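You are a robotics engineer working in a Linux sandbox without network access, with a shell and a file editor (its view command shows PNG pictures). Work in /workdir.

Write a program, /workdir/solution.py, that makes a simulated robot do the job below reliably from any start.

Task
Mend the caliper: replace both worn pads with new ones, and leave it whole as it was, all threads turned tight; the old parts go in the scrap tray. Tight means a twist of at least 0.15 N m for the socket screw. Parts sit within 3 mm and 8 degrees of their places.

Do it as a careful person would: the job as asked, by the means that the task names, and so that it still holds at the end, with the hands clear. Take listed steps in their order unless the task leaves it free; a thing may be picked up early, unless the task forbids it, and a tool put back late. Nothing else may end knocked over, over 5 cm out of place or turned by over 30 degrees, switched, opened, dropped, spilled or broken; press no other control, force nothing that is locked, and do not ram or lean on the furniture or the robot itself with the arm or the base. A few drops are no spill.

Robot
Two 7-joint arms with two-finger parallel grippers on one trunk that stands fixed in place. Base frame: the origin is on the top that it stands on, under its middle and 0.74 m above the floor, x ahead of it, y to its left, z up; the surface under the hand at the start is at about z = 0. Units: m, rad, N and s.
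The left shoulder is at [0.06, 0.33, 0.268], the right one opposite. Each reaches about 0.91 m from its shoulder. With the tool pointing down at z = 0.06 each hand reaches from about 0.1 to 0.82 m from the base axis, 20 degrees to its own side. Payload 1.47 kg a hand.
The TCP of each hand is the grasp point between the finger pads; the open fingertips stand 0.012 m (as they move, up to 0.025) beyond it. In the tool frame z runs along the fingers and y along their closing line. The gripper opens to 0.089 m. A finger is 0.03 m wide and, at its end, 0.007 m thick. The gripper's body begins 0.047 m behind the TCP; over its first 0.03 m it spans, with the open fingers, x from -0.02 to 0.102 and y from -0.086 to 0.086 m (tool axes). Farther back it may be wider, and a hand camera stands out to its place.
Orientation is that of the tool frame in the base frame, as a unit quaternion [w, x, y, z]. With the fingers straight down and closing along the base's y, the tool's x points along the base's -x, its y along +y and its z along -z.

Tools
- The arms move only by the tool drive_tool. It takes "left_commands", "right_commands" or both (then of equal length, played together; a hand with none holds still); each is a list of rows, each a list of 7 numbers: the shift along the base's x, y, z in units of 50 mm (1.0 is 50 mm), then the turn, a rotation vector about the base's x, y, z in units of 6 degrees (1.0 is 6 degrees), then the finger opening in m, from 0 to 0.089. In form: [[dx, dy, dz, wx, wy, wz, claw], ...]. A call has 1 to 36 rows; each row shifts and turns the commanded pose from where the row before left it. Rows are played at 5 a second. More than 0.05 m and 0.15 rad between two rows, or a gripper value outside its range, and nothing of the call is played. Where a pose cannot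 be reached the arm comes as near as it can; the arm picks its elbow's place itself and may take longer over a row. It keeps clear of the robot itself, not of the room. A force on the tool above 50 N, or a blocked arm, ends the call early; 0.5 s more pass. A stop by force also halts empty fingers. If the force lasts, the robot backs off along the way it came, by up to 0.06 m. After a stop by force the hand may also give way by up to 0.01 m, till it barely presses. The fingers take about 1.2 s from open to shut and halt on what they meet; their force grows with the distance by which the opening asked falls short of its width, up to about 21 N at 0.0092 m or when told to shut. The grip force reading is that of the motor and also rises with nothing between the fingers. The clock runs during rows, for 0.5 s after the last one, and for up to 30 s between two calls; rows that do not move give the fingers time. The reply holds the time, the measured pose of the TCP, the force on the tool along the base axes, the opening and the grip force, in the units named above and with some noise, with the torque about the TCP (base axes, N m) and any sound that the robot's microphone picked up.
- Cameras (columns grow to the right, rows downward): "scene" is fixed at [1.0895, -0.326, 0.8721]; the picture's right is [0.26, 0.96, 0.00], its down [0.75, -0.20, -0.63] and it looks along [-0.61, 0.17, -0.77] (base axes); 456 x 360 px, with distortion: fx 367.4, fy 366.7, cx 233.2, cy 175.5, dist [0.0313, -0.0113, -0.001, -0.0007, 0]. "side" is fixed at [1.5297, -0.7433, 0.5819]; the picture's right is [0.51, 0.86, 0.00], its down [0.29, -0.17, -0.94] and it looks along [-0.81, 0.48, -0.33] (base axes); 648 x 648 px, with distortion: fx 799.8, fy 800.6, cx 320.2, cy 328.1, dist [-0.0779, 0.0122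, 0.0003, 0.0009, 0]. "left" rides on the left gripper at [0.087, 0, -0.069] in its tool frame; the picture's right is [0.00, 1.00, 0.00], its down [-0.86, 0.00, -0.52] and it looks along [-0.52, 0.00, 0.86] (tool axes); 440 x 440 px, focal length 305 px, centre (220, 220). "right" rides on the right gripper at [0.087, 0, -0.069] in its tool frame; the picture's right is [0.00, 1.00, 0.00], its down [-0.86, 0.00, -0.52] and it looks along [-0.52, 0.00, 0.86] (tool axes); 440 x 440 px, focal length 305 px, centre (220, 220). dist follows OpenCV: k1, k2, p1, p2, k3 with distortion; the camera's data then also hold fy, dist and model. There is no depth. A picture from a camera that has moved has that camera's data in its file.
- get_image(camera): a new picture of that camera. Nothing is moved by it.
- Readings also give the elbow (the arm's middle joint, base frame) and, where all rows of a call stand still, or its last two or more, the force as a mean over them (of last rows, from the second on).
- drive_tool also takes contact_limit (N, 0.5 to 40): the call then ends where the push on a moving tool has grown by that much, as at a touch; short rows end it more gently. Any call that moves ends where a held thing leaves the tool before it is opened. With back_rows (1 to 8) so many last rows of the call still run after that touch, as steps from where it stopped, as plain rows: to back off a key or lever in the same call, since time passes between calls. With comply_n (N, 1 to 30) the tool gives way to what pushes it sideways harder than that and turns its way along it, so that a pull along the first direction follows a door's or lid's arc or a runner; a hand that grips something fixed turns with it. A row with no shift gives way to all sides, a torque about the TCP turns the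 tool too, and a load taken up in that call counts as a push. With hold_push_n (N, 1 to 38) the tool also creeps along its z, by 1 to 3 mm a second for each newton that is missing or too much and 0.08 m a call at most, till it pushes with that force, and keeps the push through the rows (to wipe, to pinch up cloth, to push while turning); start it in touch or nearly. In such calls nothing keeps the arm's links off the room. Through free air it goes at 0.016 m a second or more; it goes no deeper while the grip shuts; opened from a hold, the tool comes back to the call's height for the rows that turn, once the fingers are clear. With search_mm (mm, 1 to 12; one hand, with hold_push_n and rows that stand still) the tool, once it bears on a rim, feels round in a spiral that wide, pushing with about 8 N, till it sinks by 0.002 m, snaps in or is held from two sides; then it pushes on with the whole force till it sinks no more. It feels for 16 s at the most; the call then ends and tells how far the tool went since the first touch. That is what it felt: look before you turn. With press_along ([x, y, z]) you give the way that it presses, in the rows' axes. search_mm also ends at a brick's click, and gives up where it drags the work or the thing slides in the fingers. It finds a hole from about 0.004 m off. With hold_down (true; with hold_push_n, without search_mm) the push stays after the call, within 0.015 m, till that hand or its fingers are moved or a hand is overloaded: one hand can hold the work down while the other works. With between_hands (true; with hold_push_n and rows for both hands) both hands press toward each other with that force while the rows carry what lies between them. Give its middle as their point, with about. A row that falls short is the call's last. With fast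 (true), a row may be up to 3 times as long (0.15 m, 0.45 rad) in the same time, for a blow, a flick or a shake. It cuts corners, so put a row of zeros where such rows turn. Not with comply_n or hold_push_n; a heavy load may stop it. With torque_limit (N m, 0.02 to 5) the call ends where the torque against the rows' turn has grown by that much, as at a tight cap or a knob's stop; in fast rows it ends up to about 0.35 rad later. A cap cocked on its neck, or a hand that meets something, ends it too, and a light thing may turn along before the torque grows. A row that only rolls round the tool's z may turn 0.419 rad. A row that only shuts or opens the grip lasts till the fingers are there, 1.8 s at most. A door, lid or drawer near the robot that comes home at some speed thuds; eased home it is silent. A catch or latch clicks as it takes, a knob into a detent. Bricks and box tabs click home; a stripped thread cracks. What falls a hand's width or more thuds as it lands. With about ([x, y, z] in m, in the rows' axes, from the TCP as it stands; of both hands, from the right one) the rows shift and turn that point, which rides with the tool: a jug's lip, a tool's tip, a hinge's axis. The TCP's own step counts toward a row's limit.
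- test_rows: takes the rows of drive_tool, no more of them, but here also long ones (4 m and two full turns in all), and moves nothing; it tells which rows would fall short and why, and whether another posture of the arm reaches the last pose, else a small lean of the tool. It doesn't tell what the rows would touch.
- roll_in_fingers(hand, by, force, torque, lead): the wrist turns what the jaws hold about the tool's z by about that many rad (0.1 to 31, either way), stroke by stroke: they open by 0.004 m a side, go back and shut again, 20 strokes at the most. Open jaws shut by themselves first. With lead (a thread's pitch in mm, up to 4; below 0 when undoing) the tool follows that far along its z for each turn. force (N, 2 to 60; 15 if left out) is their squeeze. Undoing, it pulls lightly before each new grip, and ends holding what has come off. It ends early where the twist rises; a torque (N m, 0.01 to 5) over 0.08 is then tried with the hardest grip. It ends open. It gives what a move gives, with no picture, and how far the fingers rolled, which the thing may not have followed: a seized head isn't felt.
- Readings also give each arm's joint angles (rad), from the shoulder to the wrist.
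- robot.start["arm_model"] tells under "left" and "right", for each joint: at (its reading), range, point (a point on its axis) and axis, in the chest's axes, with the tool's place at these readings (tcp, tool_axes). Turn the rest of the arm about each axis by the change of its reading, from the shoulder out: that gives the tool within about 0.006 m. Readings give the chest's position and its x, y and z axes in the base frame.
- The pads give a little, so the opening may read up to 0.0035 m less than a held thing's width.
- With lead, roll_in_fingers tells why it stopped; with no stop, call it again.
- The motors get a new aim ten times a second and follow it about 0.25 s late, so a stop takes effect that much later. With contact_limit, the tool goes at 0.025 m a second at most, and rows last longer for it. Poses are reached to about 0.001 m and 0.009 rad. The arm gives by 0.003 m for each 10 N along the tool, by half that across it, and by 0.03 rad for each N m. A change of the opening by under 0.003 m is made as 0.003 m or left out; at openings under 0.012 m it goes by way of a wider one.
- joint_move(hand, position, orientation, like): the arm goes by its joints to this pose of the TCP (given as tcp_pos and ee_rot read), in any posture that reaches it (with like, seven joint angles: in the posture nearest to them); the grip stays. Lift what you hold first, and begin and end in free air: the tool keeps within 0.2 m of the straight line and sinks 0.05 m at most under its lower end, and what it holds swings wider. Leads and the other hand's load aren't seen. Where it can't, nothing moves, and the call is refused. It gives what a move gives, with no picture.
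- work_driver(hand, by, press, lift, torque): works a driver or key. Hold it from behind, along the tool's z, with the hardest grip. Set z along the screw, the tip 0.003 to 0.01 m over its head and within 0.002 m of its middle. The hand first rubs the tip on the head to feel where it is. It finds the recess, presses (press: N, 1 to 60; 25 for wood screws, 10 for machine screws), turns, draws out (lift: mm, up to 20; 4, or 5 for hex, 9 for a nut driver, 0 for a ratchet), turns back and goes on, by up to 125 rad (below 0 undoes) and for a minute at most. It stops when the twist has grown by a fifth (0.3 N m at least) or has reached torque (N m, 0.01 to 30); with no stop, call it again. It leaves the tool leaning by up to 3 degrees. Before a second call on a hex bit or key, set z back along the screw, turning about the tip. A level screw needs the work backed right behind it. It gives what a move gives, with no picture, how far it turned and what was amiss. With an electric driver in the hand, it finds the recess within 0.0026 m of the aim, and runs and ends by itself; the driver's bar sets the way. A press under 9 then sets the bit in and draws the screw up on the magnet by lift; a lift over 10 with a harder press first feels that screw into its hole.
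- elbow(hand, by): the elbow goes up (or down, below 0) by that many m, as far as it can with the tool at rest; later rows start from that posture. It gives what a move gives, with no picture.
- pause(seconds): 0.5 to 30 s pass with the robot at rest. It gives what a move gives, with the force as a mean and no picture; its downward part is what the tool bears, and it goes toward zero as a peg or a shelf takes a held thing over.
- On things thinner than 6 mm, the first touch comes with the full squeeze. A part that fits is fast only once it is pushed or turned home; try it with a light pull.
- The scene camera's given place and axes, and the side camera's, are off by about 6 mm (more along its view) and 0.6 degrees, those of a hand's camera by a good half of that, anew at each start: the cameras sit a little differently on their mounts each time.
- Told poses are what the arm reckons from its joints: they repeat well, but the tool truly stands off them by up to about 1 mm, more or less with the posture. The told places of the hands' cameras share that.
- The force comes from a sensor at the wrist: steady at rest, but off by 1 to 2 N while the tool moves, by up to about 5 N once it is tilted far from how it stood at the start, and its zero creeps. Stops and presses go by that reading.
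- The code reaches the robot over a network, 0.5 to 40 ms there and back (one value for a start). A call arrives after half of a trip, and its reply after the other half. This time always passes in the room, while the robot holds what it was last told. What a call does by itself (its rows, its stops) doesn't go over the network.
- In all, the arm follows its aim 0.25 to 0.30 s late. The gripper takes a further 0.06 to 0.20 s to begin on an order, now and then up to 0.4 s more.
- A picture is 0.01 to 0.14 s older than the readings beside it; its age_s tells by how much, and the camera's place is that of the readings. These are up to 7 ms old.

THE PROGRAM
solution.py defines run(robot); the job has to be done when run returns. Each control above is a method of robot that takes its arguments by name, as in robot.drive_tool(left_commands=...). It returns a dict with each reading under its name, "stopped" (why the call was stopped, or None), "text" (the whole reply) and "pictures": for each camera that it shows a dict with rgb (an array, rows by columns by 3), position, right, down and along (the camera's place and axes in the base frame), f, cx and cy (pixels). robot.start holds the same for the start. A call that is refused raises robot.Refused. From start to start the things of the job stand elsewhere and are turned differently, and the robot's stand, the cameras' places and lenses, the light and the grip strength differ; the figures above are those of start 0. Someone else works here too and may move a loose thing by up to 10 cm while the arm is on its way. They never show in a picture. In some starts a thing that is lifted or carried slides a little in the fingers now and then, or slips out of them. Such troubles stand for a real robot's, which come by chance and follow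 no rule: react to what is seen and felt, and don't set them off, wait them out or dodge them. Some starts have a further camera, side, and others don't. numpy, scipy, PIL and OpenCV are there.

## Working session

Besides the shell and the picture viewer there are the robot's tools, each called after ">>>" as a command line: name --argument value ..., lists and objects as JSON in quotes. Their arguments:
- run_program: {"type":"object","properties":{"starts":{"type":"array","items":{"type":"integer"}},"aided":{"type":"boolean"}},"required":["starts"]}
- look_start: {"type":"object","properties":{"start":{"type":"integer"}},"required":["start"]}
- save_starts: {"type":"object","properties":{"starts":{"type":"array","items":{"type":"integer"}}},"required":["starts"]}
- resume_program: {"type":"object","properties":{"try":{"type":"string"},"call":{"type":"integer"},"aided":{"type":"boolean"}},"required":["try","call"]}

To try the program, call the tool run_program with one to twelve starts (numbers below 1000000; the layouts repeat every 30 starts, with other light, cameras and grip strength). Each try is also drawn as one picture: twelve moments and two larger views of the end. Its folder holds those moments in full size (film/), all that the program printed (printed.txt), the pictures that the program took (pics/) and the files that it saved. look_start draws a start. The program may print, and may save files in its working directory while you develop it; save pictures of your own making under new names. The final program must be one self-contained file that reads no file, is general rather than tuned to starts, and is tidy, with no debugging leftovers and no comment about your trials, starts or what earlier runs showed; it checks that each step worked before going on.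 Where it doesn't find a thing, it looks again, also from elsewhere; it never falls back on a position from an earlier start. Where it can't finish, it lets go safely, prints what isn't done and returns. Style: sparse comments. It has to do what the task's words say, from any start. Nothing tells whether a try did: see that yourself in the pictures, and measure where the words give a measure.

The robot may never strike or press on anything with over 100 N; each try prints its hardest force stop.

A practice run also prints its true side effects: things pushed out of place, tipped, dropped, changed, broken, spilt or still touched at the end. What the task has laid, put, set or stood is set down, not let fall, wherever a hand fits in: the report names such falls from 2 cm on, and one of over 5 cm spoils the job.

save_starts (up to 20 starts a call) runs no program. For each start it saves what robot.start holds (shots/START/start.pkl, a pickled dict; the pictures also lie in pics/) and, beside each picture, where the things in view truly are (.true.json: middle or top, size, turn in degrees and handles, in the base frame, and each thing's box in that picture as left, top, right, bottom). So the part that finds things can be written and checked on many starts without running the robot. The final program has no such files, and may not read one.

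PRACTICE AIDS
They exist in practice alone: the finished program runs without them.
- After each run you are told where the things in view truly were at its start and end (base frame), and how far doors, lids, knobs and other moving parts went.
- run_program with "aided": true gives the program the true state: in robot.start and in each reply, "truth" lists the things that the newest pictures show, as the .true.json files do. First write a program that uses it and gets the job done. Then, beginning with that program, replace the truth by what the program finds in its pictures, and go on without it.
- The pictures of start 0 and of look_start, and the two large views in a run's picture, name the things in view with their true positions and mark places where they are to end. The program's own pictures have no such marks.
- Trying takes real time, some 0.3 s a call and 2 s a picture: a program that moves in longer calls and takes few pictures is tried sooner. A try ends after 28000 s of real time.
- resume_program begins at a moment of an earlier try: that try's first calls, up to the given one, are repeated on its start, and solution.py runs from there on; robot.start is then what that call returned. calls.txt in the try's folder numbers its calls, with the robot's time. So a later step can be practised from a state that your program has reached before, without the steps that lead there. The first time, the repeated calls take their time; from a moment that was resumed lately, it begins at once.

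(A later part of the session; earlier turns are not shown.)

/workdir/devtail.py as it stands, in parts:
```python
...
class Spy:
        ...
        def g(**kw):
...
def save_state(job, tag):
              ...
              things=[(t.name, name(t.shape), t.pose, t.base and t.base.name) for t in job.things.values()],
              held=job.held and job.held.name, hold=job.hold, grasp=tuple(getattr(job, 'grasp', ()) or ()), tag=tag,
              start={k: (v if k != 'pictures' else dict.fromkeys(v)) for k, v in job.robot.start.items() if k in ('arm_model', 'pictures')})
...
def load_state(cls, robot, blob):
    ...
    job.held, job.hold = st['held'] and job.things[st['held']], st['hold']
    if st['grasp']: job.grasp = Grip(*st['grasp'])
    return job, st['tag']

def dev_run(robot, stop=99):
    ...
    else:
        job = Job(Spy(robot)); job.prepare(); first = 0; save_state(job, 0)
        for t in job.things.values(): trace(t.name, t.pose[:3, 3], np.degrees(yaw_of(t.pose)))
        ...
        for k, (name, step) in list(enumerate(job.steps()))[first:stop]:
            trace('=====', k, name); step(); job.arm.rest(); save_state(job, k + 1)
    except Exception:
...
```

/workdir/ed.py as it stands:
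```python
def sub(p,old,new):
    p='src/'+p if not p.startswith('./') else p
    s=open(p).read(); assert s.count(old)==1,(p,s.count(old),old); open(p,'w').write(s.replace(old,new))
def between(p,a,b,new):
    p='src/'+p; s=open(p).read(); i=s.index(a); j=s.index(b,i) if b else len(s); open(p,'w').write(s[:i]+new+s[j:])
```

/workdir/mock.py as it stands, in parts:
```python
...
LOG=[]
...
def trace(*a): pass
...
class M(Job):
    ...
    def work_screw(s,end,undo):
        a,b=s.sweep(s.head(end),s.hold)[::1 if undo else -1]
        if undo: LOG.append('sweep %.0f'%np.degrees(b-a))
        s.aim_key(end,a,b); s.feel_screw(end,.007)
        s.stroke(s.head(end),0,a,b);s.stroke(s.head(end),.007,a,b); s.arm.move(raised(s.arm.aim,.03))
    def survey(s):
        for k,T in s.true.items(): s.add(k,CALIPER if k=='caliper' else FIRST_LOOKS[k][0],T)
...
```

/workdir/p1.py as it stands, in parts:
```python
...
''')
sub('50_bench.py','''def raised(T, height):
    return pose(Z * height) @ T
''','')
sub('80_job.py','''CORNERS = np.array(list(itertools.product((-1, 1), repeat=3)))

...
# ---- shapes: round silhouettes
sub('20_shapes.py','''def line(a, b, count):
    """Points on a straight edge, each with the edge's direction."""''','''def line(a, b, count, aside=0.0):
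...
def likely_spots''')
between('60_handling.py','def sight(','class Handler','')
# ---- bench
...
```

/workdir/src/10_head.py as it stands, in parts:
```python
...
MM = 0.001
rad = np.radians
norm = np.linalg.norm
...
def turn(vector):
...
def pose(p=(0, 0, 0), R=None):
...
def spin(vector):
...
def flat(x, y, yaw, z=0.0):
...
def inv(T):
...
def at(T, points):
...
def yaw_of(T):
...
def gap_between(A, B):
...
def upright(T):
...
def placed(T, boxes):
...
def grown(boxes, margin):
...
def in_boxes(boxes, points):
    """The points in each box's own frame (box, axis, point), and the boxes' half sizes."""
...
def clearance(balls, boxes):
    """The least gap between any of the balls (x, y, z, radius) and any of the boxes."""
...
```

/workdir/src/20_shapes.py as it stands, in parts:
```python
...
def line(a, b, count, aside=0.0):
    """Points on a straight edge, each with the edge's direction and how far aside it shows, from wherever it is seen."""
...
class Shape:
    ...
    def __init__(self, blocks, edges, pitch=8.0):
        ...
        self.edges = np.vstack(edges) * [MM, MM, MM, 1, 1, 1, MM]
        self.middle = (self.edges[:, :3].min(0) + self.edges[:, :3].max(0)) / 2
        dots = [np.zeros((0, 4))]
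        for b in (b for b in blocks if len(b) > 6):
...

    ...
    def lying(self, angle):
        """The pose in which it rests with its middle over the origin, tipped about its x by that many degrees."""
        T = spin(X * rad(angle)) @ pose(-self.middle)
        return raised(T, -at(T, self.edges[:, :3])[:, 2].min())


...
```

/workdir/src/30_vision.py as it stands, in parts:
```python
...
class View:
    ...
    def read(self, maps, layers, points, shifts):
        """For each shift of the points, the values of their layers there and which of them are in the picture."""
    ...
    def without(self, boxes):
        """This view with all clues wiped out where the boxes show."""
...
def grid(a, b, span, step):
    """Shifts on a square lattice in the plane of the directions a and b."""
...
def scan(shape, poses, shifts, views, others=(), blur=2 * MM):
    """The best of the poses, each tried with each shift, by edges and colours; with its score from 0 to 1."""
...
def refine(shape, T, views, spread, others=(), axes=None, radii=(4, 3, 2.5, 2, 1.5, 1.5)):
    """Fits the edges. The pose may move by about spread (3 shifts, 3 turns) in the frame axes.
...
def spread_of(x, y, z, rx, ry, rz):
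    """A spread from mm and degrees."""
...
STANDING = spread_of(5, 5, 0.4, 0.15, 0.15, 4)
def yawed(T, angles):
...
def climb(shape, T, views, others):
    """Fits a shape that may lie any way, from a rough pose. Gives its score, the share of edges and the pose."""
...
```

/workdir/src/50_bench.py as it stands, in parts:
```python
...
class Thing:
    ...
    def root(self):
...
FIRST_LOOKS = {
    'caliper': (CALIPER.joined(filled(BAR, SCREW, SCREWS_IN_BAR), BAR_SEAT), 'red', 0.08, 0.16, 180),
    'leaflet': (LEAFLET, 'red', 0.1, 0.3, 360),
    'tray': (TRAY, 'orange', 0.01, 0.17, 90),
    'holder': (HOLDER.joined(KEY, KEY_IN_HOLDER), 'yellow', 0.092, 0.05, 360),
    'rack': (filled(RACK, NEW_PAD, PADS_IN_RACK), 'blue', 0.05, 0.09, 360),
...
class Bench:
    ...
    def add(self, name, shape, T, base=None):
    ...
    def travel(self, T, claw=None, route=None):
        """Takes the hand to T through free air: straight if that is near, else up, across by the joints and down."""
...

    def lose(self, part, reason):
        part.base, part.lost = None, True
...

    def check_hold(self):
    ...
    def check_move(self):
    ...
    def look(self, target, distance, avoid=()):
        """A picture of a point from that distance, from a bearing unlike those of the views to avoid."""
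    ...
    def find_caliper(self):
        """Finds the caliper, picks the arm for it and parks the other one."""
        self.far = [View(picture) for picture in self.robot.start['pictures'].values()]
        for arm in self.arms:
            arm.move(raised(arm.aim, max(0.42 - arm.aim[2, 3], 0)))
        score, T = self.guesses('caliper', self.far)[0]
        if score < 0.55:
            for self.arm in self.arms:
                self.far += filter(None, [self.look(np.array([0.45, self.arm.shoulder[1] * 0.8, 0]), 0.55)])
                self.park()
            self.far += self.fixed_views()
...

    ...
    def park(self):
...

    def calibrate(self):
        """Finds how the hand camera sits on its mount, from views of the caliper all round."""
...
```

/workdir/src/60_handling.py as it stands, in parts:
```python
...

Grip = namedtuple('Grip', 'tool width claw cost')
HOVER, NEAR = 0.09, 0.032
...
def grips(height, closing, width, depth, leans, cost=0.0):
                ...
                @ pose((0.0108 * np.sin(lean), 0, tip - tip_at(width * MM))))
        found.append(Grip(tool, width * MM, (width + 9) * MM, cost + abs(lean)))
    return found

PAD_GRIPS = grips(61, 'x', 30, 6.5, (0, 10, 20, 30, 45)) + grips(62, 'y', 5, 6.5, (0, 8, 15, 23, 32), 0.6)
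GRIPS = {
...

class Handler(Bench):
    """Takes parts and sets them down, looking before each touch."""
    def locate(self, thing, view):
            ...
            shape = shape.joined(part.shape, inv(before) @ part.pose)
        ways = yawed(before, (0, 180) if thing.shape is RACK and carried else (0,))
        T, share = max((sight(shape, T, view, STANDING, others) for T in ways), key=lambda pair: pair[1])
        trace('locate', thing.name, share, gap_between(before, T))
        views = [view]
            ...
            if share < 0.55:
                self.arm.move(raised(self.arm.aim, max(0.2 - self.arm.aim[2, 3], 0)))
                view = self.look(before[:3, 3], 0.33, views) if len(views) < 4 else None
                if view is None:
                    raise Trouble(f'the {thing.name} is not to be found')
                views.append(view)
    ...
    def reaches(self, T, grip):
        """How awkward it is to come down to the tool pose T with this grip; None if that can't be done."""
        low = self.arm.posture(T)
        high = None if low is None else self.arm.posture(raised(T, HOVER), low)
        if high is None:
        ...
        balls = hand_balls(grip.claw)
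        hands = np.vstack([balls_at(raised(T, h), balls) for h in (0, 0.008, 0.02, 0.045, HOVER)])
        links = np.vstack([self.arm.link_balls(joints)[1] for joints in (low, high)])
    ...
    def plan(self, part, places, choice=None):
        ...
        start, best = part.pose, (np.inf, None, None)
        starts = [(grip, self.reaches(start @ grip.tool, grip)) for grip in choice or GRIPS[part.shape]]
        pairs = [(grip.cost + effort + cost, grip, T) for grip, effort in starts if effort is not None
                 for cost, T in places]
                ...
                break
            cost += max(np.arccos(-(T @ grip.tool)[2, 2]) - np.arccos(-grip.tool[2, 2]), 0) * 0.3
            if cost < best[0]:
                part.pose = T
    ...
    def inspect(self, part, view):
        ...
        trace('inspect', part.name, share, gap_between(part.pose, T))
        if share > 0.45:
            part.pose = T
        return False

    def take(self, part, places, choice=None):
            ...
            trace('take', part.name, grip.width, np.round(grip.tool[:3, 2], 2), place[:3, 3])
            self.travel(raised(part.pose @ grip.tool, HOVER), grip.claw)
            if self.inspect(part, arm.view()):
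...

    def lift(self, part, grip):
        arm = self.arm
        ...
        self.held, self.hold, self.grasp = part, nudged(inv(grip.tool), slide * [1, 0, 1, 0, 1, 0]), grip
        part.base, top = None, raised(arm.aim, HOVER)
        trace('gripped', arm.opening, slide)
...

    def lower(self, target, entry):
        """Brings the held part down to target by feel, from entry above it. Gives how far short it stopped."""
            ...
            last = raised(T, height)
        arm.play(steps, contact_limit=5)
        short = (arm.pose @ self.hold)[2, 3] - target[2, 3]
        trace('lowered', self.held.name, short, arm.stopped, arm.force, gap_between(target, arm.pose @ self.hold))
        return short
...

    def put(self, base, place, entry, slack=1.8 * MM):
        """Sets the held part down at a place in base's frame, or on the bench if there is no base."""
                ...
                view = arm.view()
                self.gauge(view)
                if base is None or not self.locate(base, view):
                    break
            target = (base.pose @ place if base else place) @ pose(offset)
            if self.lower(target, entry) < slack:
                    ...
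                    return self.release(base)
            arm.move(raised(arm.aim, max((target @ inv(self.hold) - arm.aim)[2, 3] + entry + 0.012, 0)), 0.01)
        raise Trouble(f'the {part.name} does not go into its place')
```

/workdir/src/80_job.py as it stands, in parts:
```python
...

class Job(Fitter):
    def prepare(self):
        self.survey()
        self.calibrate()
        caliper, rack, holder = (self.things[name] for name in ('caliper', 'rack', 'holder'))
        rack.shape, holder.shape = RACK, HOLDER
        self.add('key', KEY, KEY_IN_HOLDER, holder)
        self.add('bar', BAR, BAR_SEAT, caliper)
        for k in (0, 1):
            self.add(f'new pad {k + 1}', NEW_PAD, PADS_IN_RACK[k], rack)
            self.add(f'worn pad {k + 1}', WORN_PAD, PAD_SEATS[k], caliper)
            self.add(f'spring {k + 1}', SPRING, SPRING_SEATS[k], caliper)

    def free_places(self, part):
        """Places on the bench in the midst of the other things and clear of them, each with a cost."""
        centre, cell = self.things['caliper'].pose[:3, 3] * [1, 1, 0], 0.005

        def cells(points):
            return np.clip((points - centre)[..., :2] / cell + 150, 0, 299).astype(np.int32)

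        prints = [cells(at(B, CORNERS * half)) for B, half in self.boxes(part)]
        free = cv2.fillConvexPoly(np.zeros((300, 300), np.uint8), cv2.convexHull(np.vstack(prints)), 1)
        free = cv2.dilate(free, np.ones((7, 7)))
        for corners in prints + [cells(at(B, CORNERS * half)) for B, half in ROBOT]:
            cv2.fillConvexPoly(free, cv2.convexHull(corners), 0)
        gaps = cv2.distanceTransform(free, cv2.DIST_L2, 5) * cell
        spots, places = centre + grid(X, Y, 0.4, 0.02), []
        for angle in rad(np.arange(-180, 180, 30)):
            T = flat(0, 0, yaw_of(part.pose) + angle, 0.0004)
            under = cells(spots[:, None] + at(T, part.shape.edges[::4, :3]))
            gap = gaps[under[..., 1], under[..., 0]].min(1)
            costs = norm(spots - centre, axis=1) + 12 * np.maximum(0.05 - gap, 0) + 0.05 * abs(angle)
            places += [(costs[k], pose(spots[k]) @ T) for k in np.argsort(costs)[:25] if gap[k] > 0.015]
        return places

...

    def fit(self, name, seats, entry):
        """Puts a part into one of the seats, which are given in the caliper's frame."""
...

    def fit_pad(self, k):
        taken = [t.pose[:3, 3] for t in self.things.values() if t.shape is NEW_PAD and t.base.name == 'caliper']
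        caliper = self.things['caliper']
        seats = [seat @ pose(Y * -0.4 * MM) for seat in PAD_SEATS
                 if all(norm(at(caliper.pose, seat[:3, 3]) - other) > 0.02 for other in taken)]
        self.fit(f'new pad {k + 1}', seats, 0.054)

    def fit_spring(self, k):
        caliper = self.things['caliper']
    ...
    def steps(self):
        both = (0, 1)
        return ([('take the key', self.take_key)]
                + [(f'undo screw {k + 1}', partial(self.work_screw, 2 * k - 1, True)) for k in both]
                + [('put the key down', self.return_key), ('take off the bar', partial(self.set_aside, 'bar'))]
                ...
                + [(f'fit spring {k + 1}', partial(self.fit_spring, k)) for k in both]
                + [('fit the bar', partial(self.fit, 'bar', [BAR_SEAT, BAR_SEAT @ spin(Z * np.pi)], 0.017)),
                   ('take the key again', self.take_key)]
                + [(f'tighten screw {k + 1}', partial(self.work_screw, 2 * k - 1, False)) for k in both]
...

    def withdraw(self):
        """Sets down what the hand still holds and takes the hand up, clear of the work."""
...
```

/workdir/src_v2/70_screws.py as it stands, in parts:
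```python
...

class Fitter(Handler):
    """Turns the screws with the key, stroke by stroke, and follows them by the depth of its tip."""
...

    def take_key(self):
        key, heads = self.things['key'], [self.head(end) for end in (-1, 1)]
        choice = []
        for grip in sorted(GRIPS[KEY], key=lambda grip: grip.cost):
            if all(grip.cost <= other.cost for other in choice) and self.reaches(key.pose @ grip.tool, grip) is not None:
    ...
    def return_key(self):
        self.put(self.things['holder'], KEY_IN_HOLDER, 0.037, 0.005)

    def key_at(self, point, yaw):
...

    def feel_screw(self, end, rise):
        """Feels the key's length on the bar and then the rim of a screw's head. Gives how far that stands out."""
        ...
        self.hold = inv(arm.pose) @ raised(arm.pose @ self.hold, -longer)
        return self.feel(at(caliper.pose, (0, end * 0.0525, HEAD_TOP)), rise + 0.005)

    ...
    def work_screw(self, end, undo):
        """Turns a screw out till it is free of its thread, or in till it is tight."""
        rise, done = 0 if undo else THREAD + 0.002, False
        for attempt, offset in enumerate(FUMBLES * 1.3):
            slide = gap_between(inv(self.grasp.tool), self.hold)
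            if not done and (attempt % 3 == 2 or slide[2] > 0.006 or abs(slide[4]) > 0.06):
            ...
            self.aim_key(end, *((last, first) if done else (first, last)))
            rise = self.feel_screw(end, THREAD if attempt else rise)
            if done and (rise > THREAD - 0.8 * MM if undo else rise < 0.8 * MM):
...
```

View /workdir/v/a.png

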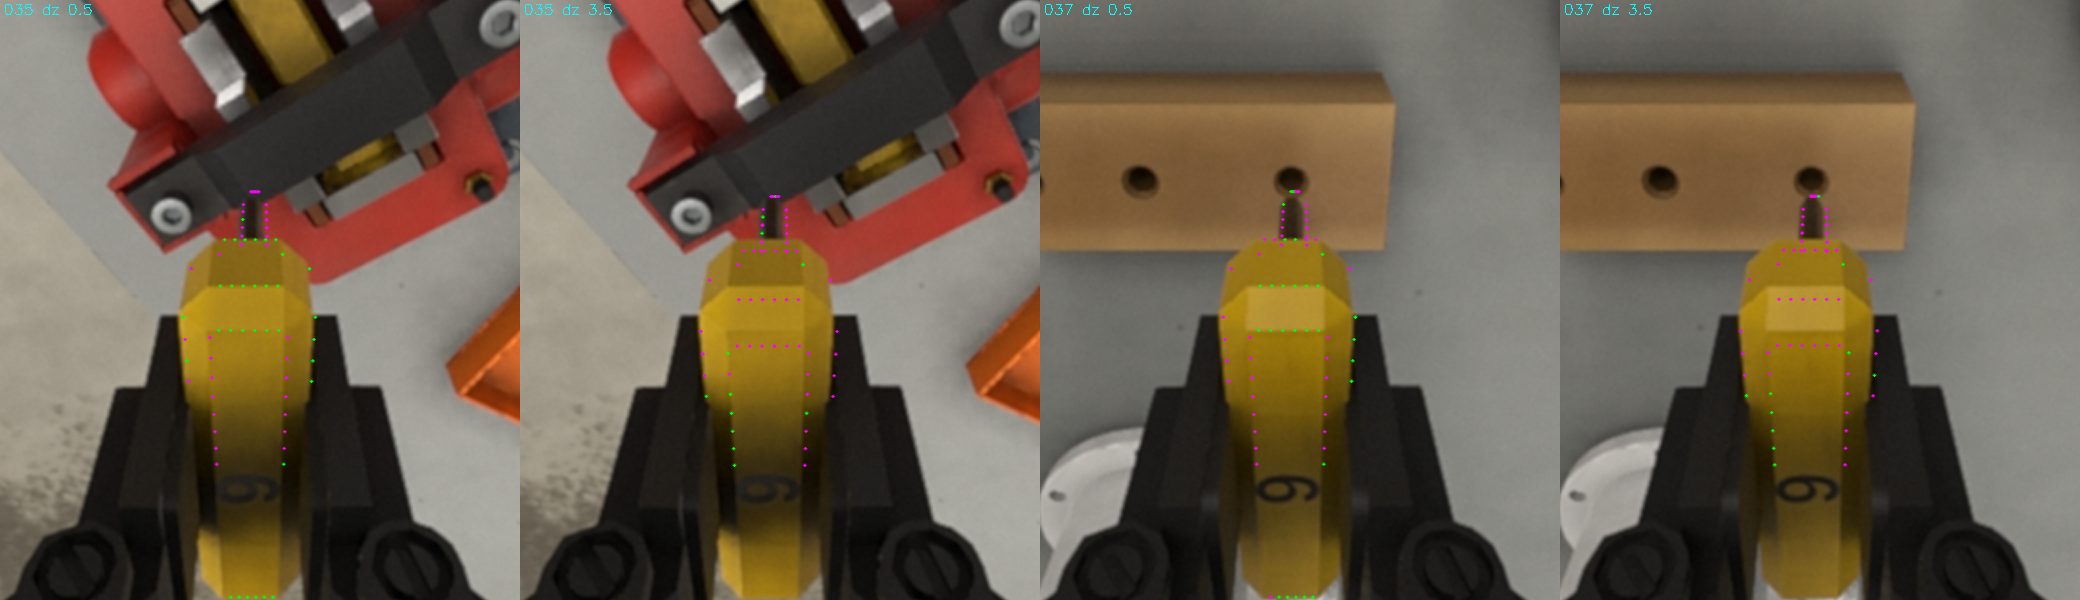

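```bash
cd /workdir && cat > p2.py <<'E'
from ed import *
H='60_handling.py'
sub(H,"'tool width claw cost'","'tool point width claw cost'")
sub(H,"Grip(tool, width * MM,","Grip(tool, Z * height * MM, width * MM,")
sub(H,"(0, 8, 15, 23, 32)","(0, 8, 15, 23, 32, 42)")
sub(H,'''class Handler(Bench):''','''def over(T, height):
    """The tool pose T drawn back upward, square to its closing line."""
    way = Z - T[:3, 1] * T[2, 1]
    return pose(way / norm(way) * height) @ T


class Handler(Bench):''')
sub(H,'''        ways = yawed(before, (0, 180) if thing.shape is RACK and carried else (0,))
        T, share = max((sight(shape, T, view, STANDING, others) for T in ways), key=lambda pair: pair[1])
''','''        T, share = sight(shape, before, view, STANDING, others)
''')
sub(H,'''                self.arm.move(raised(self.arm.aim, max(0.2 - self.arm.aim[2, 3], 0)))
                view = self.look(before[:3, 3], 0.33, views) if len(views) < 4 else None
                if view is None:
''','''                self.rise(0.2)
                view = self.look(before[:3, 3], 0.33, views) if len(views) < 4 else None
                if view is None and thing.shape in GRIPS:
                    self.lose(thing, 'is not where it was')
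                if view is None:
''')
sub(H,'''        low = self.arm.posture(T)
        high = None if low is None else self.arm.posture(raised(T, HOVER), low)''','''        low = self.arm.posture(T) if T[2, 2] < -0.4 else None
        high = None if low is None else self.arm.posture(over(T, HOVER), low)''')
sub(H,'balls_at(raised(T, h), balls)','balls_at(over(T, h), balls)')
sub(H,'''        starts = [(grip, self.reaches(start @ grip.tool, grip)) for grip in choice or GRIPS[part.shape]]
''','''        choice = GRIPS[part.shape] if choice is None else choice
        starts = [(grip, 0 if part is self.held else self.reaches(start @ grip.tool, grip)) for grip in choice]
''')
sub(H,'''            cost += max(np.arccos(-(T @ grip.tool)[2, 2]) - np.arccos(-grip.tool[2, 2]), 0) * 0.3
''','''            cost += max(grip.tool[2, 2] - (T @ grip.tool)[2, 2], 0) * -0.0 + 0.5 * max((T @ grip.tool - grip.tool)[2, 2], 0)
''')
sub(H,"max(grip.tool[2, 2] - (T @ grip.tool)[2, 2], 0) * -0.0 + ","")
sub(H,'''        if share > 0.45:
            part.pose = T
        return False
''','''        if share < 0.3:
            self.lose(part, 'is not in its place')
        if share > 0.45:
            part.pose = T
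        return False
''')
between(H,"            self.travel(raised(part.pose @ grip.tool, HOVER), grip.claw)","    def lift",'''            self.travel(over(part.pose @ grip.tool, HOVER), grip.claw)
            if self.inspect(part, arm.view()):
                continue
            T = part.pose @ grip.tool
            arm.move(over(T, NEAR))
            if part.root().name != 'caliper' and self.inspect(part, arm.view()):
                self.rise(T[2, 3] + HOVER)
                continue
            T = part.pose @ grip.tool
            if norm(gap_between(arm.aim, over(T, NEAR)) / spread_of(1, 1, 1, 1, 1, 1)) > 1:
                arm.move(over(T, NEAR))
            T = pose(arm.settle(over(T, NEAR), Z * 0.02, 0.6 * MM)) @ T
            if arm.move(T, 0.004, contact_limit=7) and arm.grip(0) and -0.004 < arm.opening - grip.width < 0.002:
                self.lift(part, grip)
                return place
            trace('missed', arm.stopped, arm.opening)
            arm.grip(grip.claw)
            arm.move(over(T, HOVER))
        self.lose(part, 'could not be gripped')

''')
between(H,"        part.base, top = None","    def lower",'''        top = raised(arm.aim, HOVER)
        trace('gripped', arm.opening, slide)
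        if not arm.move(raised(arm.aim, 0.016), 0.004, contact_limit=16):
            trace('lift stopped', arm.stopped)
            self.check_hold()
            self.release(part.base)
            raise Trouble(f'the {part.name} does not come free')
        part.base = None
        arm.move(top, 0.02)
        self.check_move()

    def gauge(self, view):
        """Looks whether the part has slid in the fingers, and if so how it lies now. True if it has swung far."""
        arm, part, point = self.arm, self.held, self.grasp.point
        T = arm.pose @ self.hold
        across = arm.pose[:3, 1]
        along = np.cross(across, Z) / norm(np.cross(across, Z))
        axes = pose(at(T, point), np.c_[along, across, np.cross(along, across)])
        fitted, share = refine(part.shape, T, [view], spread_of(0.4, 0.3, 1.5, 0.4, 1, 0.4), axes=axes)
        for swing, enough in ((14, 0.7), (80, 0.55)):
            if share < enough:
                turns = [axes @ spin(Y * a) @ inv(axes) @ T for a in rad(np.arange(-swing, swing + 1, 2))]
                _, slid = scan(part.shape, turns, grid(along, Z, 0.0075, 0.75 * MM) - Z * 0.003, [view], blur=0.5 * MM)
                slid, better = refine(part.shape, slid, [view], spread_of(1.5, 0.5, 1.5, 0.7, 2, 0.7), axes=axes)
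                trace('gauge wide', swing, share, better, gap_between(T, slid))
                if better > share + 0.08:
                    fitted, share = slid, better
        change = gap_between(inv(axes) @ T, inv(axes) @ fitted)
        swung = abs(change[4]) > 0.09
        # a part may sag or swing in the fingers, but it does not climb
        climbed = (at(fitted, point) - at(arm.pose @ inv(self.grasp.tool), point))[2] > 1.5 * MM and not swung
        trace('gauge', part.name, share, change, arm.opening, climbed)
        if share > 0.4 and not climbed and (np.abs(change) > spread_of(1.5, 1.5, 1.5, 1.5, 1.2, 1.5)).any():
            trace('SLID')
            self.hold = inv(arm.pose) @ fitted
        return share > 0.4 and swung

''')
sub(H,'''        arm.play(steps, contact_limit=5)
''','''        arm.play(steps, contact_limit=5)
        self.check_hold()
''')
sub(H,"slack=1.8 * MM","slack=3.5 * MM")
sub(H,'''                self.gauge(view)
                if base is None or not self.locate(base, view):
                    break
''','''                if not self.gauge(view) and not (base and self.locate(base, view)):
                    break
''')
sub(H,'''            arm.move(raised(arm.aim, max((target @ inv(self.hold) - arm.aim)[2, 3] + entry + 0.012, 0)), 0.01)
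''','''            self.rise((target @ inv(self.hold))[2, 3] + entry + 0.012, 0.01)
''')
B='50_bench.py'
sub(B,'''    def lose(self''','''    def rise(self, height, step=0.035):
        """Takes the hand straight up to that height, if it is lower."""
        if height > self.arm.aim[2, 3]:
            self.arm.move(raised(self.arm.aim, height - self.arm.aim[2, 3]), step)
            self.check_move()

    def lose(self''')
sub(B,'''        for arm in self.arms:
            arm.move(raised(arm.aim, max(0.42 - arm.aim[2, 3], 0)))
''','''        for self.arm in self.arms:
            self.rise(0.42)
''')
S='70_screws.py'
sub(S,'''    def take_key(self):
        key, heads''','''    def take_key(self):
        if self.held:
            return
        key, heads''')
sub(S,'''        self.put(self.things['holder'], KEY_IN_HOLDER, 0.037, 0.005)
''','''        key, holder = self.things['key'], self.things['holder']
        if key.base is not holder:
            self.take_key()
            self.bring_home(key)
''')
sub(S,'class Fitter(Handler)','class Fitter(Keeper)')
sub(S,'def feel_screw(self, end, rise)','def feel_screw(self, end)')
sub(S,'HEAD_TOP)), rise + 0.005)','HEAD_TOP)), THREAD + 0.006)')
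sub(S,'''        rise, done = 0 if undo else THREAD + 0.002, False
        for attempt, offset in enumerate(FUMBLES * 1.3):
''','''        done = False
        self.take_key()
        for attempt, offset in enumerate(FUMBLES * 1.3):
''')
sub(S,'self.feel_screw(end, THREAD if attempt else rise)','self.feel_screw(end)')
open('src/65_keeping.py','w').write('''
# ---------------------------------------------------------------- parts that have gone astray

# pairs of faces to pinch: their middle (mm), the axis across them, their distance (mm) and a cost
PAD_FACES = [((0, 0, 61), 0, 30, 0.2), ((0, 0, 61), 1, 5, 0.5), ((0, 0, 34), 2, 68, 0),
             ((-33, 0, 26), 2, 52, 0.5), ((33, 0, 26), 2, 52, 0.5)]
FACES = {
    NEW_PAD: PAD_FACES + [((0, 9, 40), 0, 84, 0)],
    WORN_PAD: PAD_FACES,
    KEY: [((0, 0, 85), 0, 70, 0), ((0, 0, 85), 1, 18, 0), ((0, 0, 85), 2, 20, 0.3)],
    SPRING: [((0, 0, 11), 0, 35, 0), ((0, 0, 12), 1, 10.5, 0.3), ((0, 0, 0.4), 0, 80, 0.3)],
    BAR: [((0, 0, 10), 0, 24, 0)],
}
# the ways to lie, as degrees about x from upright, those nearest to upright first
RESTS = {NEW_PAD: (-90, 90), WORN_PAD: (-90, 90), KEY: (86,), SPRING: (0, 90, 180), BAR: (0, 90, 180)}


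class Keeper(Handler):
    """Finds parts that were dropped or knocked, and gives each part a safe place."""

    def free_places(self, part, angle=0):
        """Places on the bench in the midst of the other things and clear of them, each with a cost."""
        centre, cell = self.things['caliper'].pose[:3, 3] * [1, 1, 0], 0.005

        def cells(points):
            return np.clip((points - centre)[..., :2] / cell + 150, 0, 299).astype(np.int32)

        prints = [cells(at(B, CORNERS * half)) for B, half in self.boxes(part)]
        free = cv2.fillConvexPoly(np.zeros((300, 300), np.uint8), cv2.convexHull(np.vstack(prints)), 1)
        free = cv2.dilate(free, np.ones((7, 7)))
        for corners in prints + [cells(at(B, CORNERS * half)) for B, half in ROBOT]:
            cv2.fillConvexPoly(free, cv2.convexHull(corners), 0)
        gaps = cv2.distanceTransform(free, cv2.DIST_L2, 5) * cell
        spots, places = centre + grid(X, Y, 0.4, 0.02), []
        for swing in rad(np.arange(-180, 180, 30)):
            T = flat(0, 0, yaw_of(part.pose) + swing) @ part.shape.lying(angle)
            under = cells(spots[:, None] + at(T, part.shape.edges[::4, :3]))
            gap = gaps[under[..., 1], under[..., 0]].min(1)
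            costs = norm(spots - centre, axis=1) + 12 * np.maximum(0.05 - gap, 0) + 0.05 * abs(swing)
            places += [(costs[k], pose(spots[k]) @ T) for k in np.argsort(costs)[:25] if gap[k] > 0.015]
        return places

    def tray_places(self, tilts):
        """Ways to rest a pad on its lower edge in the tray, tilted so far that it lies down gently."""
        tray = self.things['tray']
        others = [at(t.pose, t.shape.middle) for t in self.things.values() if t.base is tray]
        places = []
        for quarter, face, tilt, back in itertools.product(range(4), (0, 1), tilts, (-0.068, -0.034, 0)):
            foot = tray.pose @ flat(0, 0, quarter * np.pi / 2, 0.004) @ pose((0, back, 0))
            middle = at(foot, Y * 0.034)
            stacked = any(norm((middle - other)[:2]) < 0.062 for other in others)
            T = foot @ pose(Z * (0.003 + 0.003 * (1 - face) + 0.01 * stacked)) @ spin(X * -rad(tilt))
            cost = (tilts[0] - tilt) / 25 + 0.5 * stacked + 0.4 * (back == -0.034)
            places.append((cost, T @ flat(0, 0, face * np.pi)))
        return places

    def homes(self, part):
        """Where a part may wait: the thing that takes it (None for the bench), and the places there."""
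        if part.shape is WORN_PAD:
            return self.things['tray'], self.tray_places((90, 78, 68, 56, 40))
        if part.shape is KEY:
            holder = self.things['holder']
            return holder, [(0, T) for T in yawed(holder.pose @ KEY_IN_HOLDER, (0, 180))]
        if part.shape is NEW_PAD:
            rack = self.things['rack']
            slots = [T @ seat for T in yawed(rack.pose, (0, 180)) for seat in PADS_IN_RACK]
            others = [t.pose[:3, 3] for t in self.things.values() if t.shape is NEW_PAD and t is not part]
            return rack, [(0, T) for T in slots if all(norm(T[:3, 3] - other) > 0.025 for other in others)]
        return None, self.free_places(part)

    def stops(self, part):
        """Places on the bench to lay a part down and grip it anew."""
        return [(cost + 4 + 2 * k, T) for k, angle in enumerate(RESTS[part.shape]) if angle
                for cost, T in self.free_places(part, angle)[::5]]

    def bring_home(self, part):
        """Sets the held part down where it may wait or, if the grip does not allow that, lays it on the bench."""
        base, homes = self.homes(part)
        grip = [self.grasp._replace(tool=inv(self.hold))]
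        place = self.plan(part, homes, grip)[1]
        if place is not None:
            return self.put(base, inv(base.pose) @ place if base else place, 0.037, 0.008)
        place = self.plan(part, self.stops(part), grip)[1]
        if place is None:
            raise Trouble(f'there is no room to set the {part.name} down')
        self.put(None, place, 0.02, 0.008)

    def pinches(self, part):
        """Grips for a part however it lies: on each pair of its faces, as deep as the fingers get there."""
        found, obstacles = [], self.obstacles()
        for point, axis, width, cost in FACES[part.shape]:
            point, width = np.array(point) * MM, width * MM
            claw = min(width + 0.009, OPEN)
            balls = np.vstack([hand_balls(claw), hand_balls(width + 0.003)[:3] + Z4 * 0])
            for way, lean, aside in itertools.product((1, -1), rad((0, -30, 30, -45, 45, -60, 60)), (0, -4, 4)):
                y = way * part.pose[:3, axis]
                if abs(y[2]) > 0.65:
                    break
                x = np.cross(y, -Z) / norm(np.cross(y, -Z))
                square = pose(at(part.pose, point), np.c_[x, y, np.cross(x, y)])
                for depth in (8, 6, 4.5, 3, 2, 1):
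                    corner = square @ pose((aside * MM, 0, depth * MM)) @ spin(Y * lean)
                    if clearance(balls_at(corner @ pose((0.015 * np.sign(lean), 0, -tip_at(claw))), balls), obstacles) > 0:
                        tool = inv(part.pose) @ corner @ pose((0.015 * np.sign(lean), 0, -tip_at(width)))
                        effort = cost + 0.08 * (8 - depth) + 0.03 * abs(aside) + 0.3 * abs(lean)
                        found.append(Grip(tool, point, width, claw, effort))
                        break
        return found

    def ground(self, points):
        """How high the known things reach over each point."""
        boxes = self.boxes(self.things['leaflet'])
        local, halves = in_boxes(boxes, points)
        tops = np.array([B[2, 3] + np.abs(B[2, :3]) @ half for B, half in boxes])
        return ((np.abs(local[:, :2]) < halves[:, :2]).all(1) * tops[:, None]).max(0)

    def spot(self, part, centre, views):
        """The best fit of a part near centre, on the bench or on something: its score, edge share and pose."""
        shape, others = part.shape, self.boxes()
        twins = [b for t in self.things.values() if t.shape is shape and not t.lost for b in placed(t.pose, shape.boxes)]
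        views = [view.without(grown(twins, MM)) for view in views]
        bare = [view.without(grown(others, 2 * MM)) for view in views]
        shifts = grid(X, Y, 0.15, 0.006)
        shifts[:, 2] = self.ground(centre + shifts)
        starts = [scan(shape, [part.pose], np.outer(np.arange(0, 0.2, 0.003), -Z), views, blur=4 * MM)]
        for angle, (some, pictures) in itertools.product(RESTS[shape], ((shifts[:, 2] == 0, bare), (shifts[:, 2] > 0, views))):
            if some.any():
                poses = [T @ shape.lying(angle) for T in yawed(pose(centre), np.arange(0, 360, 12))]
                starts.append(scan(shape, poses, shifts[some], pictures, blur=4 * MM))
        fits = [climb(shape, T, views, others) for _, T in starts]
        trace('spot', part.name, [(round(float(s), 2), round(float(f[0]), 2), round(float(f[1]), 2)) for (s, _), f in zip(starts, fits)])
        return max(fits, key=lambda fit: fit[0])

    def hunt(self, part):
        """Looks for a lost part from several sides, first where it was last and then all round."""
        last = at(part.pose, part.shape.middle) * [1, 1, 0]
        self.arm.grip(OPEN)
        for x, y in ((0, 0), (0.18, 0), (-0.18, 0), (0, 0.18), (0, -0.18), (0, 0)):
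            centre, views = last + (x, y, 0), []
            for _ in range(3):
                views += filter(None, [self.look(centre + Z * 0.03, 0.3, views)])
            if len(views) > 1:
                score, share, T = self.spot(part, centre, views)
                trace('hunt', part.name, score, share, at(T, part.shape.middle), np.round(T[:3, :3].T, 2).tolist())
                if share > 0.5 and score > 0.4:
                    part.pose, part.lost = T, False
                    return
        raise Trouble(f'the {part.name} is lost')

    def recover(self):
        """Sets down what the hand holds, finds what is lost and stands up what has fallen over."""
        self.rise(0.2, 0.01)
        tray = self.things['tray']
        for part in sorted(self.things.values(), key=lambda part: part is not self.held):
            if part.lost:
                self.hunt(part)
                if part.shape is WORN_PAD and np.abs(at(inv(tray.pose) @ part.pose, part.shape.middle)).max() < 0.07:
                    part.base = tray
            for _ in range(4):
                if part is not self.held:
                    if part.base or upright(part.pose):
                        break
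                    self.take(part, lambda: self.homes(part)[1] + self.stops(part), self.pinches(part))
                    self.gauge(self.arm.view())
                self.bring_home(part)
''')
sub('65_keeping.py',"balls = np.vstack([hand_balls(claw), hand_balls(width + 0.003)[:3] + Z4 * 0])","balls = hand_balls(claw)")
J='80_job.py'
between(J,'class Job(Fitter):','    def fit(self','''class Job(Fitter):
    def prepare(self):
        self.things, self.near = {}, []
        self.find_caliper()
        self.find_leaflet()
        self.calibrate()
        caliper = self.things['caliper']
        self.add('bar', BAR, BAR_SEAT, caliper)
        _, holder, rack = (self.find(name) for name in ('tray', 'holder', 'rack'))
        rack.shape, holder.shape = RACK, HOLDER
        self.add('key', KEY, KEY_IN_HOLDER, holder)
        for k in (0, 1):
            self.add(f'new pad {k + 1}', NEW_PAD, PADS_IN_RACK[k], rack)
            self.add(f'worn pad {k + 1}', WORN_PAD, PAD_SEATS[k], caliper)
            self.add(f'spring {k + 1}', SPRING, SPRING_SEATS[k], caliper)

    def set_aside(self, name):
        part = self.things[name]
        if part.base or part.pose[2, 3] > 0.01:
            self.put(None, self.take(part, lambda: self.free_places(part)), 0.02, 0.008)

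    def scrap(self, name):
        pad, tray = self.things[name], self.things['tray']
        if pad.base is tray:
            return
        place = self.take(pad, lambda: self.tray_places((78, 68, 56, 40)), [g for g in PAD_GRIPS if g.width > 0.02])
        self.put(tray, inv(tray.pose) @ place, 0.045, 0.03)
        foot = pad.pose[:3, 3] * [1, 1, 0] + Z * 0.009
        pad.pose = pose(foot, turn(np.cross(pad.pose[:3, 2], -Z) * np.arcsin(pad.pose[2, 2])) @ pad.pose[:3, :3])
        view = self.look(tray.pose[:3, 3], 0.33)
        if view and self.locate(tray, view):
            self.lose(pad, 'may have missed the tray')

''')
between(J,"    def fit_pad","    def fit_spring",'''    def fit_pad(self, k):
        pad, caliper = self.things[f'new pad {k + 1}'], self.things['caliper']
        taken = [t.pose[:3, 3] for t in self.things.values() if t.shape is NEW_PAD and t is not pad]
        seats = [seat @ pose(Y * -0.4 * MM) for seat in PAD_SEATS
                 if all(norm(at(caliper.pose, seat[:3, 3]) - other) > 0.02 for other in taken)]
        self.fit(pad.name, seats, 0.054)

''')
between(J,"    def withdraw",None,'''    def attempt(self, step):
        """Does a step. Where it fails, puts things in order and tries again."""
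        for tries_left in range(4, -1, -1):
            try:
                if tries_left < 4 and 'key' in self.things:
                    self.recover()
                return step()
            except (Trouble, self.robot.Refused) as trouble:
                trace('TROUBLE', trouble)
                if not tries_left:
                    raise

    def withdraw(self):
        """Sets down what the hand still holds and takes the hand up, clear of the work."""
        arm = self.arm
        with suppress(Trouble, self.robot.Refused):
            if self.held:
                self.rise(0.2, 0.01)
                self.bring_home(self.held)
        if self.held:
            arm.move(raised(arm.aim, -arm.aim[2, 3]), 0.01, contact_limit=5)
            arm.grip(self.grasp.claw)
        arm.move(raised(arm.aim, max(0.24 - arm.aim[2, 3], 0)), 0.02)


def run(robot):
    job = Job(robot)
    steps = [('find the things', job.prepare)] + job.steps()
    for k, (_, step) in enumerate(steps):
        try:
            job.attempt(step)
        except (Trouble, robot.Refused) as trouble:
            print(f'Stopped: {trouble}. Not done: {", ".join(name for name, _ in steps[k:])}.')
            break
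    else:
        print('Both pads are replaced and both screws are tight.')
    job.withdraw()
''')
sub(J,'''        return ([('take the key', self.take_key)]
                + [(f'undo screw''','''        return ([(f'undo screw''')
sub(J,''' 0.017)),
                   ('take the key again', self.take_key)]''',''' 0.017))]''')
E
python3 p2.py && python3 - <<'E'
s=open('/workdir/mock.py').read()
a=s.index('    def survey(s):'); b=s.index('    def calibrate')
s=s[:a]+'''    def find_caliper(s):
        s.add('caliper',CALIPER,s.true['caliper'])
        for arm in s.arms: arm.move(raised(arm.aim,max(.42-arm.aim[2,3],0)))
        s.arm,w=sorted(s.arms,key=lambda a:-norm(a.shoulder-s.true['caliper'][:3,3])); s.park(); s.arm=w
    def find_leaflet(s): s.add('leaflet',LEAFLET,s.true['leaflet'])
    def find(s,k):
        n=[]; Arm.view=lambda a:n.append(1); s.look(s.true[k][:3,3],.33); Arm.view=lambda a:None
        if not n: LOG.append('NOLOOK '+k)
        return s.add(k,FIRST_LOOKS[k][0],s.true[k])
'''+s[b:]
s=s.replace("s.feel_screw(end,.007)","s.feel_screw(end)").replace("        a,b=s.sweep(s.head(end),s.hold)","        s.take_key(); a,b=s.sweep(s.head(end),s.hold)")
open('/workdir/mock.py','w').write(s)
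E
(python3 mock.py $(seq 0 14) > m1.txt 2>&1 & python3 mock.py $(seq 15 29) > m2.txt 2>&1; wait); cat m1.txt m2.txt | sed 's/key w18 lean0->0 tilt0|\?//g; s/ tilt0//g; s/spring[12] w35 lean0->0|//g; s/bar w24 lean0->0|//g; s/jointjump[^|]*|//g' | cut -c1-260
```

```text
0 OK 6s cpu sweep 300|sweep 300|wornpad1 w30 lean20->48 tilt68|wornpad2 w30 lean30->38 tilt68|newpad1 w30 lean0->0|newpad2 w30 lean0->0|
 (guessed tray 0.29)1 OK 6s cpu sweep 300|sweep 300|spring2 w35 lean20->20|wornpad1 w30 lean45->33 tilt78|wornpad2 w30 lean45->33 tilt78|newpad1 w30 lean30->30|newpad2 w30 lean10->10|spring2 w35 lean20->20|
 (guessed holder 0.06)2 OK 6s cpu sweep 300|sweep 300|spring2 w35 lean20->20|wornpad1 w30 lean45->33 tilt78|wornpad2 w30 lean30->38 tilt68|newpad1 w30 lean20->20|newpad2 w30 lean30->30|spring2 w35 lean20->20|
 (guessed holder 0.02)3 OK 5s cpu sweep 300|sweep 300|wornpad1 w30 lean20->48 tilt68|wornpad2 w30 lean30->38 tilt68|newpad1 w30 lean0->0|newpad2 w30 lean0->0|
 (guessed tray 0.13)4 OK 4s cpu key w18 lean10->10|sweep 300|sweep 300|key w18 lean10->10|wornpad1 w30 lean30->48 tilt78|wornpad2 w30 lean0->56 tilt56|newpad1 w30 lean0->0|newpad2 w30 lean0->0|key w18 lean10->10|key w18 lean10->10
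5 OK 6s cpu key w18 lean20->20|sweep 240|sweep 240|key w18 lean20->20|wornpad1 w30 lean20->48 tilt68|wornpad2 w30 lean30->38 tilt68|newpad1 w30 lean0->0|newpad2 w30 lean0->0|key w18 lean20->20|key w18 lean20->20
6 OK 5s cpu sweep 300|sweep 300|wornpad1 w30 lean20->48 tilt68|wornpad2 w30 lean30->38 tilt68|newpad1 w30 lean10->10|newpad2 w30 lean0->0|
 (guessed holder 0.14)7 OK 5s cpu sweep 300|sweep 300|wornpad1 w30 lean45->33 tilt78|wornpad2 w30 lean30->38 tilt68|newpad1 w30 lean0->0|newpad2 w30 lean0->0|
8 OK 5s cpu sweep 300|sweep 300|wornpad1 w30 lean20->48 tilt68|wornpad2 w30 lean30->38 tilt68|newpad1 w5 lean15->15|newpad2 w5 lean15->15|
 (guessed holder 0.03)9 OK 5s cpu sweep 300|sweep 300|wornpad1 w30 lean20->58 tilt78|wornpad2 w30 lean20->48 tilt68|newpad1 w30 lean0->0|newpad2 w30 lean0->0|
 (guessed holder 0.01)10 OK 5s cpu sweep 300|sweep 300|wornpad1 w30 lean20->48 tilt68|wornpad2 w30 lean30->38 tilt68|newpad1 w30 lean20->20|newpad2 w30 lean10->10|
11 OK 5s cpu sweep 300|sweep 300|wornpad1 w30 lean20->48 tilt68|wornpad2 w30 lean30->38 tilt68|newpad1 w30 lean10->10|newpad2 w30 lean0->0|
12 OK 5s cpu sweep 300|sweep 300|wornpad1 w30 lean20->48 tilt68|wornpad2 w30 lean30->38 tilt68|newpad1 w30 lean10->10|newpad2 w30 lean0->0|
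 (guessed holder 0.03)13 OK 6s cpu sweep 300|sweep 300|spring2 w35 lean20->20|wornpad1 w30 lean45->33 tilt78|wornpad2 w30 lean30->38 tilt68|newpad1 w30 lean20->20|newpad2 w30 lean0->0|spring2 w35 lean20->20|
14 OK 11s cpu key w18 lean20->20|sweep 120|sweep 240|key w18 lean20->20|wornpad1 w30 lean30->38 tilt68|wornpad2 w30 lean30->48 tilt78|newpad1 w30 lean0->0|newpad2 w5 lean0->0|key w18 lean20->20|key w18 lean20->20
15 OK 6s cpu sweep 300|sweep 300|wornpad1 w30 lean20->48 tilt68|wornpad2 w30 lean30->48 tilt78|newpad1 w30 lean0->0|newpad2 w30 lean0->0|
 (guessed tray 0.14)16 OK 6s cpu key w18 lean10->10|sweep 300|sweep 300|key w18 lean10->10|wornpad1 w30 lean30->48 tilt78|wornpad2 w30 lean0->56 tilt56|newpad1 w30 lean0->0|newpad2 w30 lean0->0|key w18 lean10->10|key w18 lean10->10
 (guessed tray 0.13)17 OK 6s cpu sweep 300|sweep 300|wornpad1 w30 lean30->48 tilt78|wornpad2 w30 lean0->56 tilt56|newpad1 w30 lean0->0|newpad2 w30 lean0->0|
18 OK 5s cpu sweep 300|sweep 300|wornpad1 w30 lean20->48 tilt68|wornpad2 w30 lean30->38 tilt68|newpad1 w30 lean10->10|newpad2 w30 lean0->0|
19 OK 5s cpu sweep 300|sweep 300|wornpad1 w30 lean20->48 tilt68|wornpad2 w30 lean30->38 tilt68|newpad1 w30 lean10->10|newpad2 w30 lean0->0|
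 (guessed tray 0.03)20 OK 4s cpu sweep 300|sweep 300|wornpad1 w30 lean20->48 tilt68|wornpad2 w30 lean30->38 tilt68|newpad1 w30 lean0->0|newpad2 w30 lean0->0|
 (guessed holder 0.03)21 OK 5s cpu sweep 300|sweep 300|spring2 w35 lean20->20|wornpad1 w30 lean45->33 tilt78|wornpad2 w30 lean30->38 tilt68|newpad1 w30 lean20->20|newpad2 w30 lean30->30|spring2 w35 lean20->20|
 (guessed tray 0.34)22 OK 4s cpu sweep 300|sweep 300|spring1 w35 lean20->20|spring2 w35 lean20->20|wornpad1 w30 lean45->33 tilt78|wornpad2 w30 lean30->48 tilt78|newpad1 w30 lean20->20|newpad2 w30 lean20->20|spring1 w35 lean20->20|spring2 w35 lean20->20|
23 OK 5s cpu sweep 300|sweep 300|wornpad1 w30 lean20->48 tilt68|wornpad2 w30 lean30->38 tilt68|newpad1 w30 lean0->0|newpad2 w30 lean0->0|
 (guessed tray 0.01) (guessed holder 0.06)24 OK 5s cpu sweep 300|sweep 300|spring2 w35 lean20->20|wornpad1 w30 lean45->33 tilt78|wornpad2 w30 lean30->38 tilt68|newpad1 w30 lean20->20|newpad2 w30 lean0->0|spring2 w35 lean20->20|
25 OK 5s cpu sweep 300|sweep 300|spring2 w35 lean10->10|wornpad1 w30 lean20->48 tilt68|wornpad2 w30 lean30->38 tilt68|newpad1 w30 lean10->10|newpad2 w30 lean10->10|spring2 w35 lean10->10|
26 OK 6s cpu sweep 300|sweep 300|spring2 w35 lean20->20|wornpad1 w30 lean45->33 tilt78|wornpad2 w30 lean30->38 tilt68|newpad1 w30 lean20->20|newpad2 w30 lean0->0|spring2 w35 lean20->20|
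27 OK 5s cpu sweep 300|sweep 300|wornpad1 w30 lean20->48 tilt68|wornpad2 w30 lean30->38 tilt68|newpad1 w30 lean10->10|newpad2 w30 lean0->0|
 (guessed tray 0.02) (guessed holder 0.05)28 OK 6s cpu sweep 300|sweep 300|spring2 w35 lean20->20|wornpad1 w30 lean45->33 tilt78|wornpad2 w30 lean30->38 tilt68|newpad1 w30 lean20->20|newpad2 w30 lean30->30|spring2 w35 lean20->20|
 (guessed tray 0.04)29 OK 10s cpu key w18 lean20->20|sweep 120|sweep 240|key w18 lean20->20|wornpad1 w30 lean30->38 tilt68|wornpad2 w30 lean30->48 tilt78|newpad1 w30 lean0->0|newpad2 w30 lean10->10|key w18 lean20->20|key w18 lean20->20
```

```bash
cd /workdir && cat > p3.py <<'E'
from ed import *
sub('20_shapes.py','''        self.middle = (self.edges[:, :3].min(0) + self.edges[:, :3].max(0)) / 2
''','''        self.corners = np.vstack([at(B, CORNERS * half) for B, half in self.boxes])
        self.middle = (self.corners.min(0) + self.corners.max(0)) / 2
''')
sub('20_shapes.py','-at(T, self.edges[:, :3])[:, 2].min())','-at(T, self.corners)[:, 2].min())')
sub('./devtail.py',"held=job.held and job.held.name,","lost=[t.name for t in job.things.values() if t.lost], held=job.held and job.held.name,")
sub('./devtail.py',"    if st['grasp']: job.grasp = Grip(*st['grasp'])","""    for n in st.get('lost', ()): job.things[n].lost = True
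    if len(st['grasp']) == 5: job.grasp = Grip(*st['grasp'])""")
sub('./devtail.py',"job = Job(Spy(robot)); job.prepare();","job = Job(Spy(robot)); job.attempt(job.prepare);")
sub('./devtail.py',"trace('=====', k, name); step(); job.arm.rest(); save_state(job, k + 1)","trace('=====', k, name); job.attempt(step); save_state(job, k + 1)\n        job.withdraw(); print('ALL DONE')")
E
python3 p3.py && python3 build.py e4.py && python3 mock.py 1 | cut -c1-100
```

```text
1718 lines
 (guessed tray 0.29)1 OK 6s cpu key w18 lean0->0 tilt0|sweep 300|sweep 300|key w18 lean0->0 tilt0|ba
```

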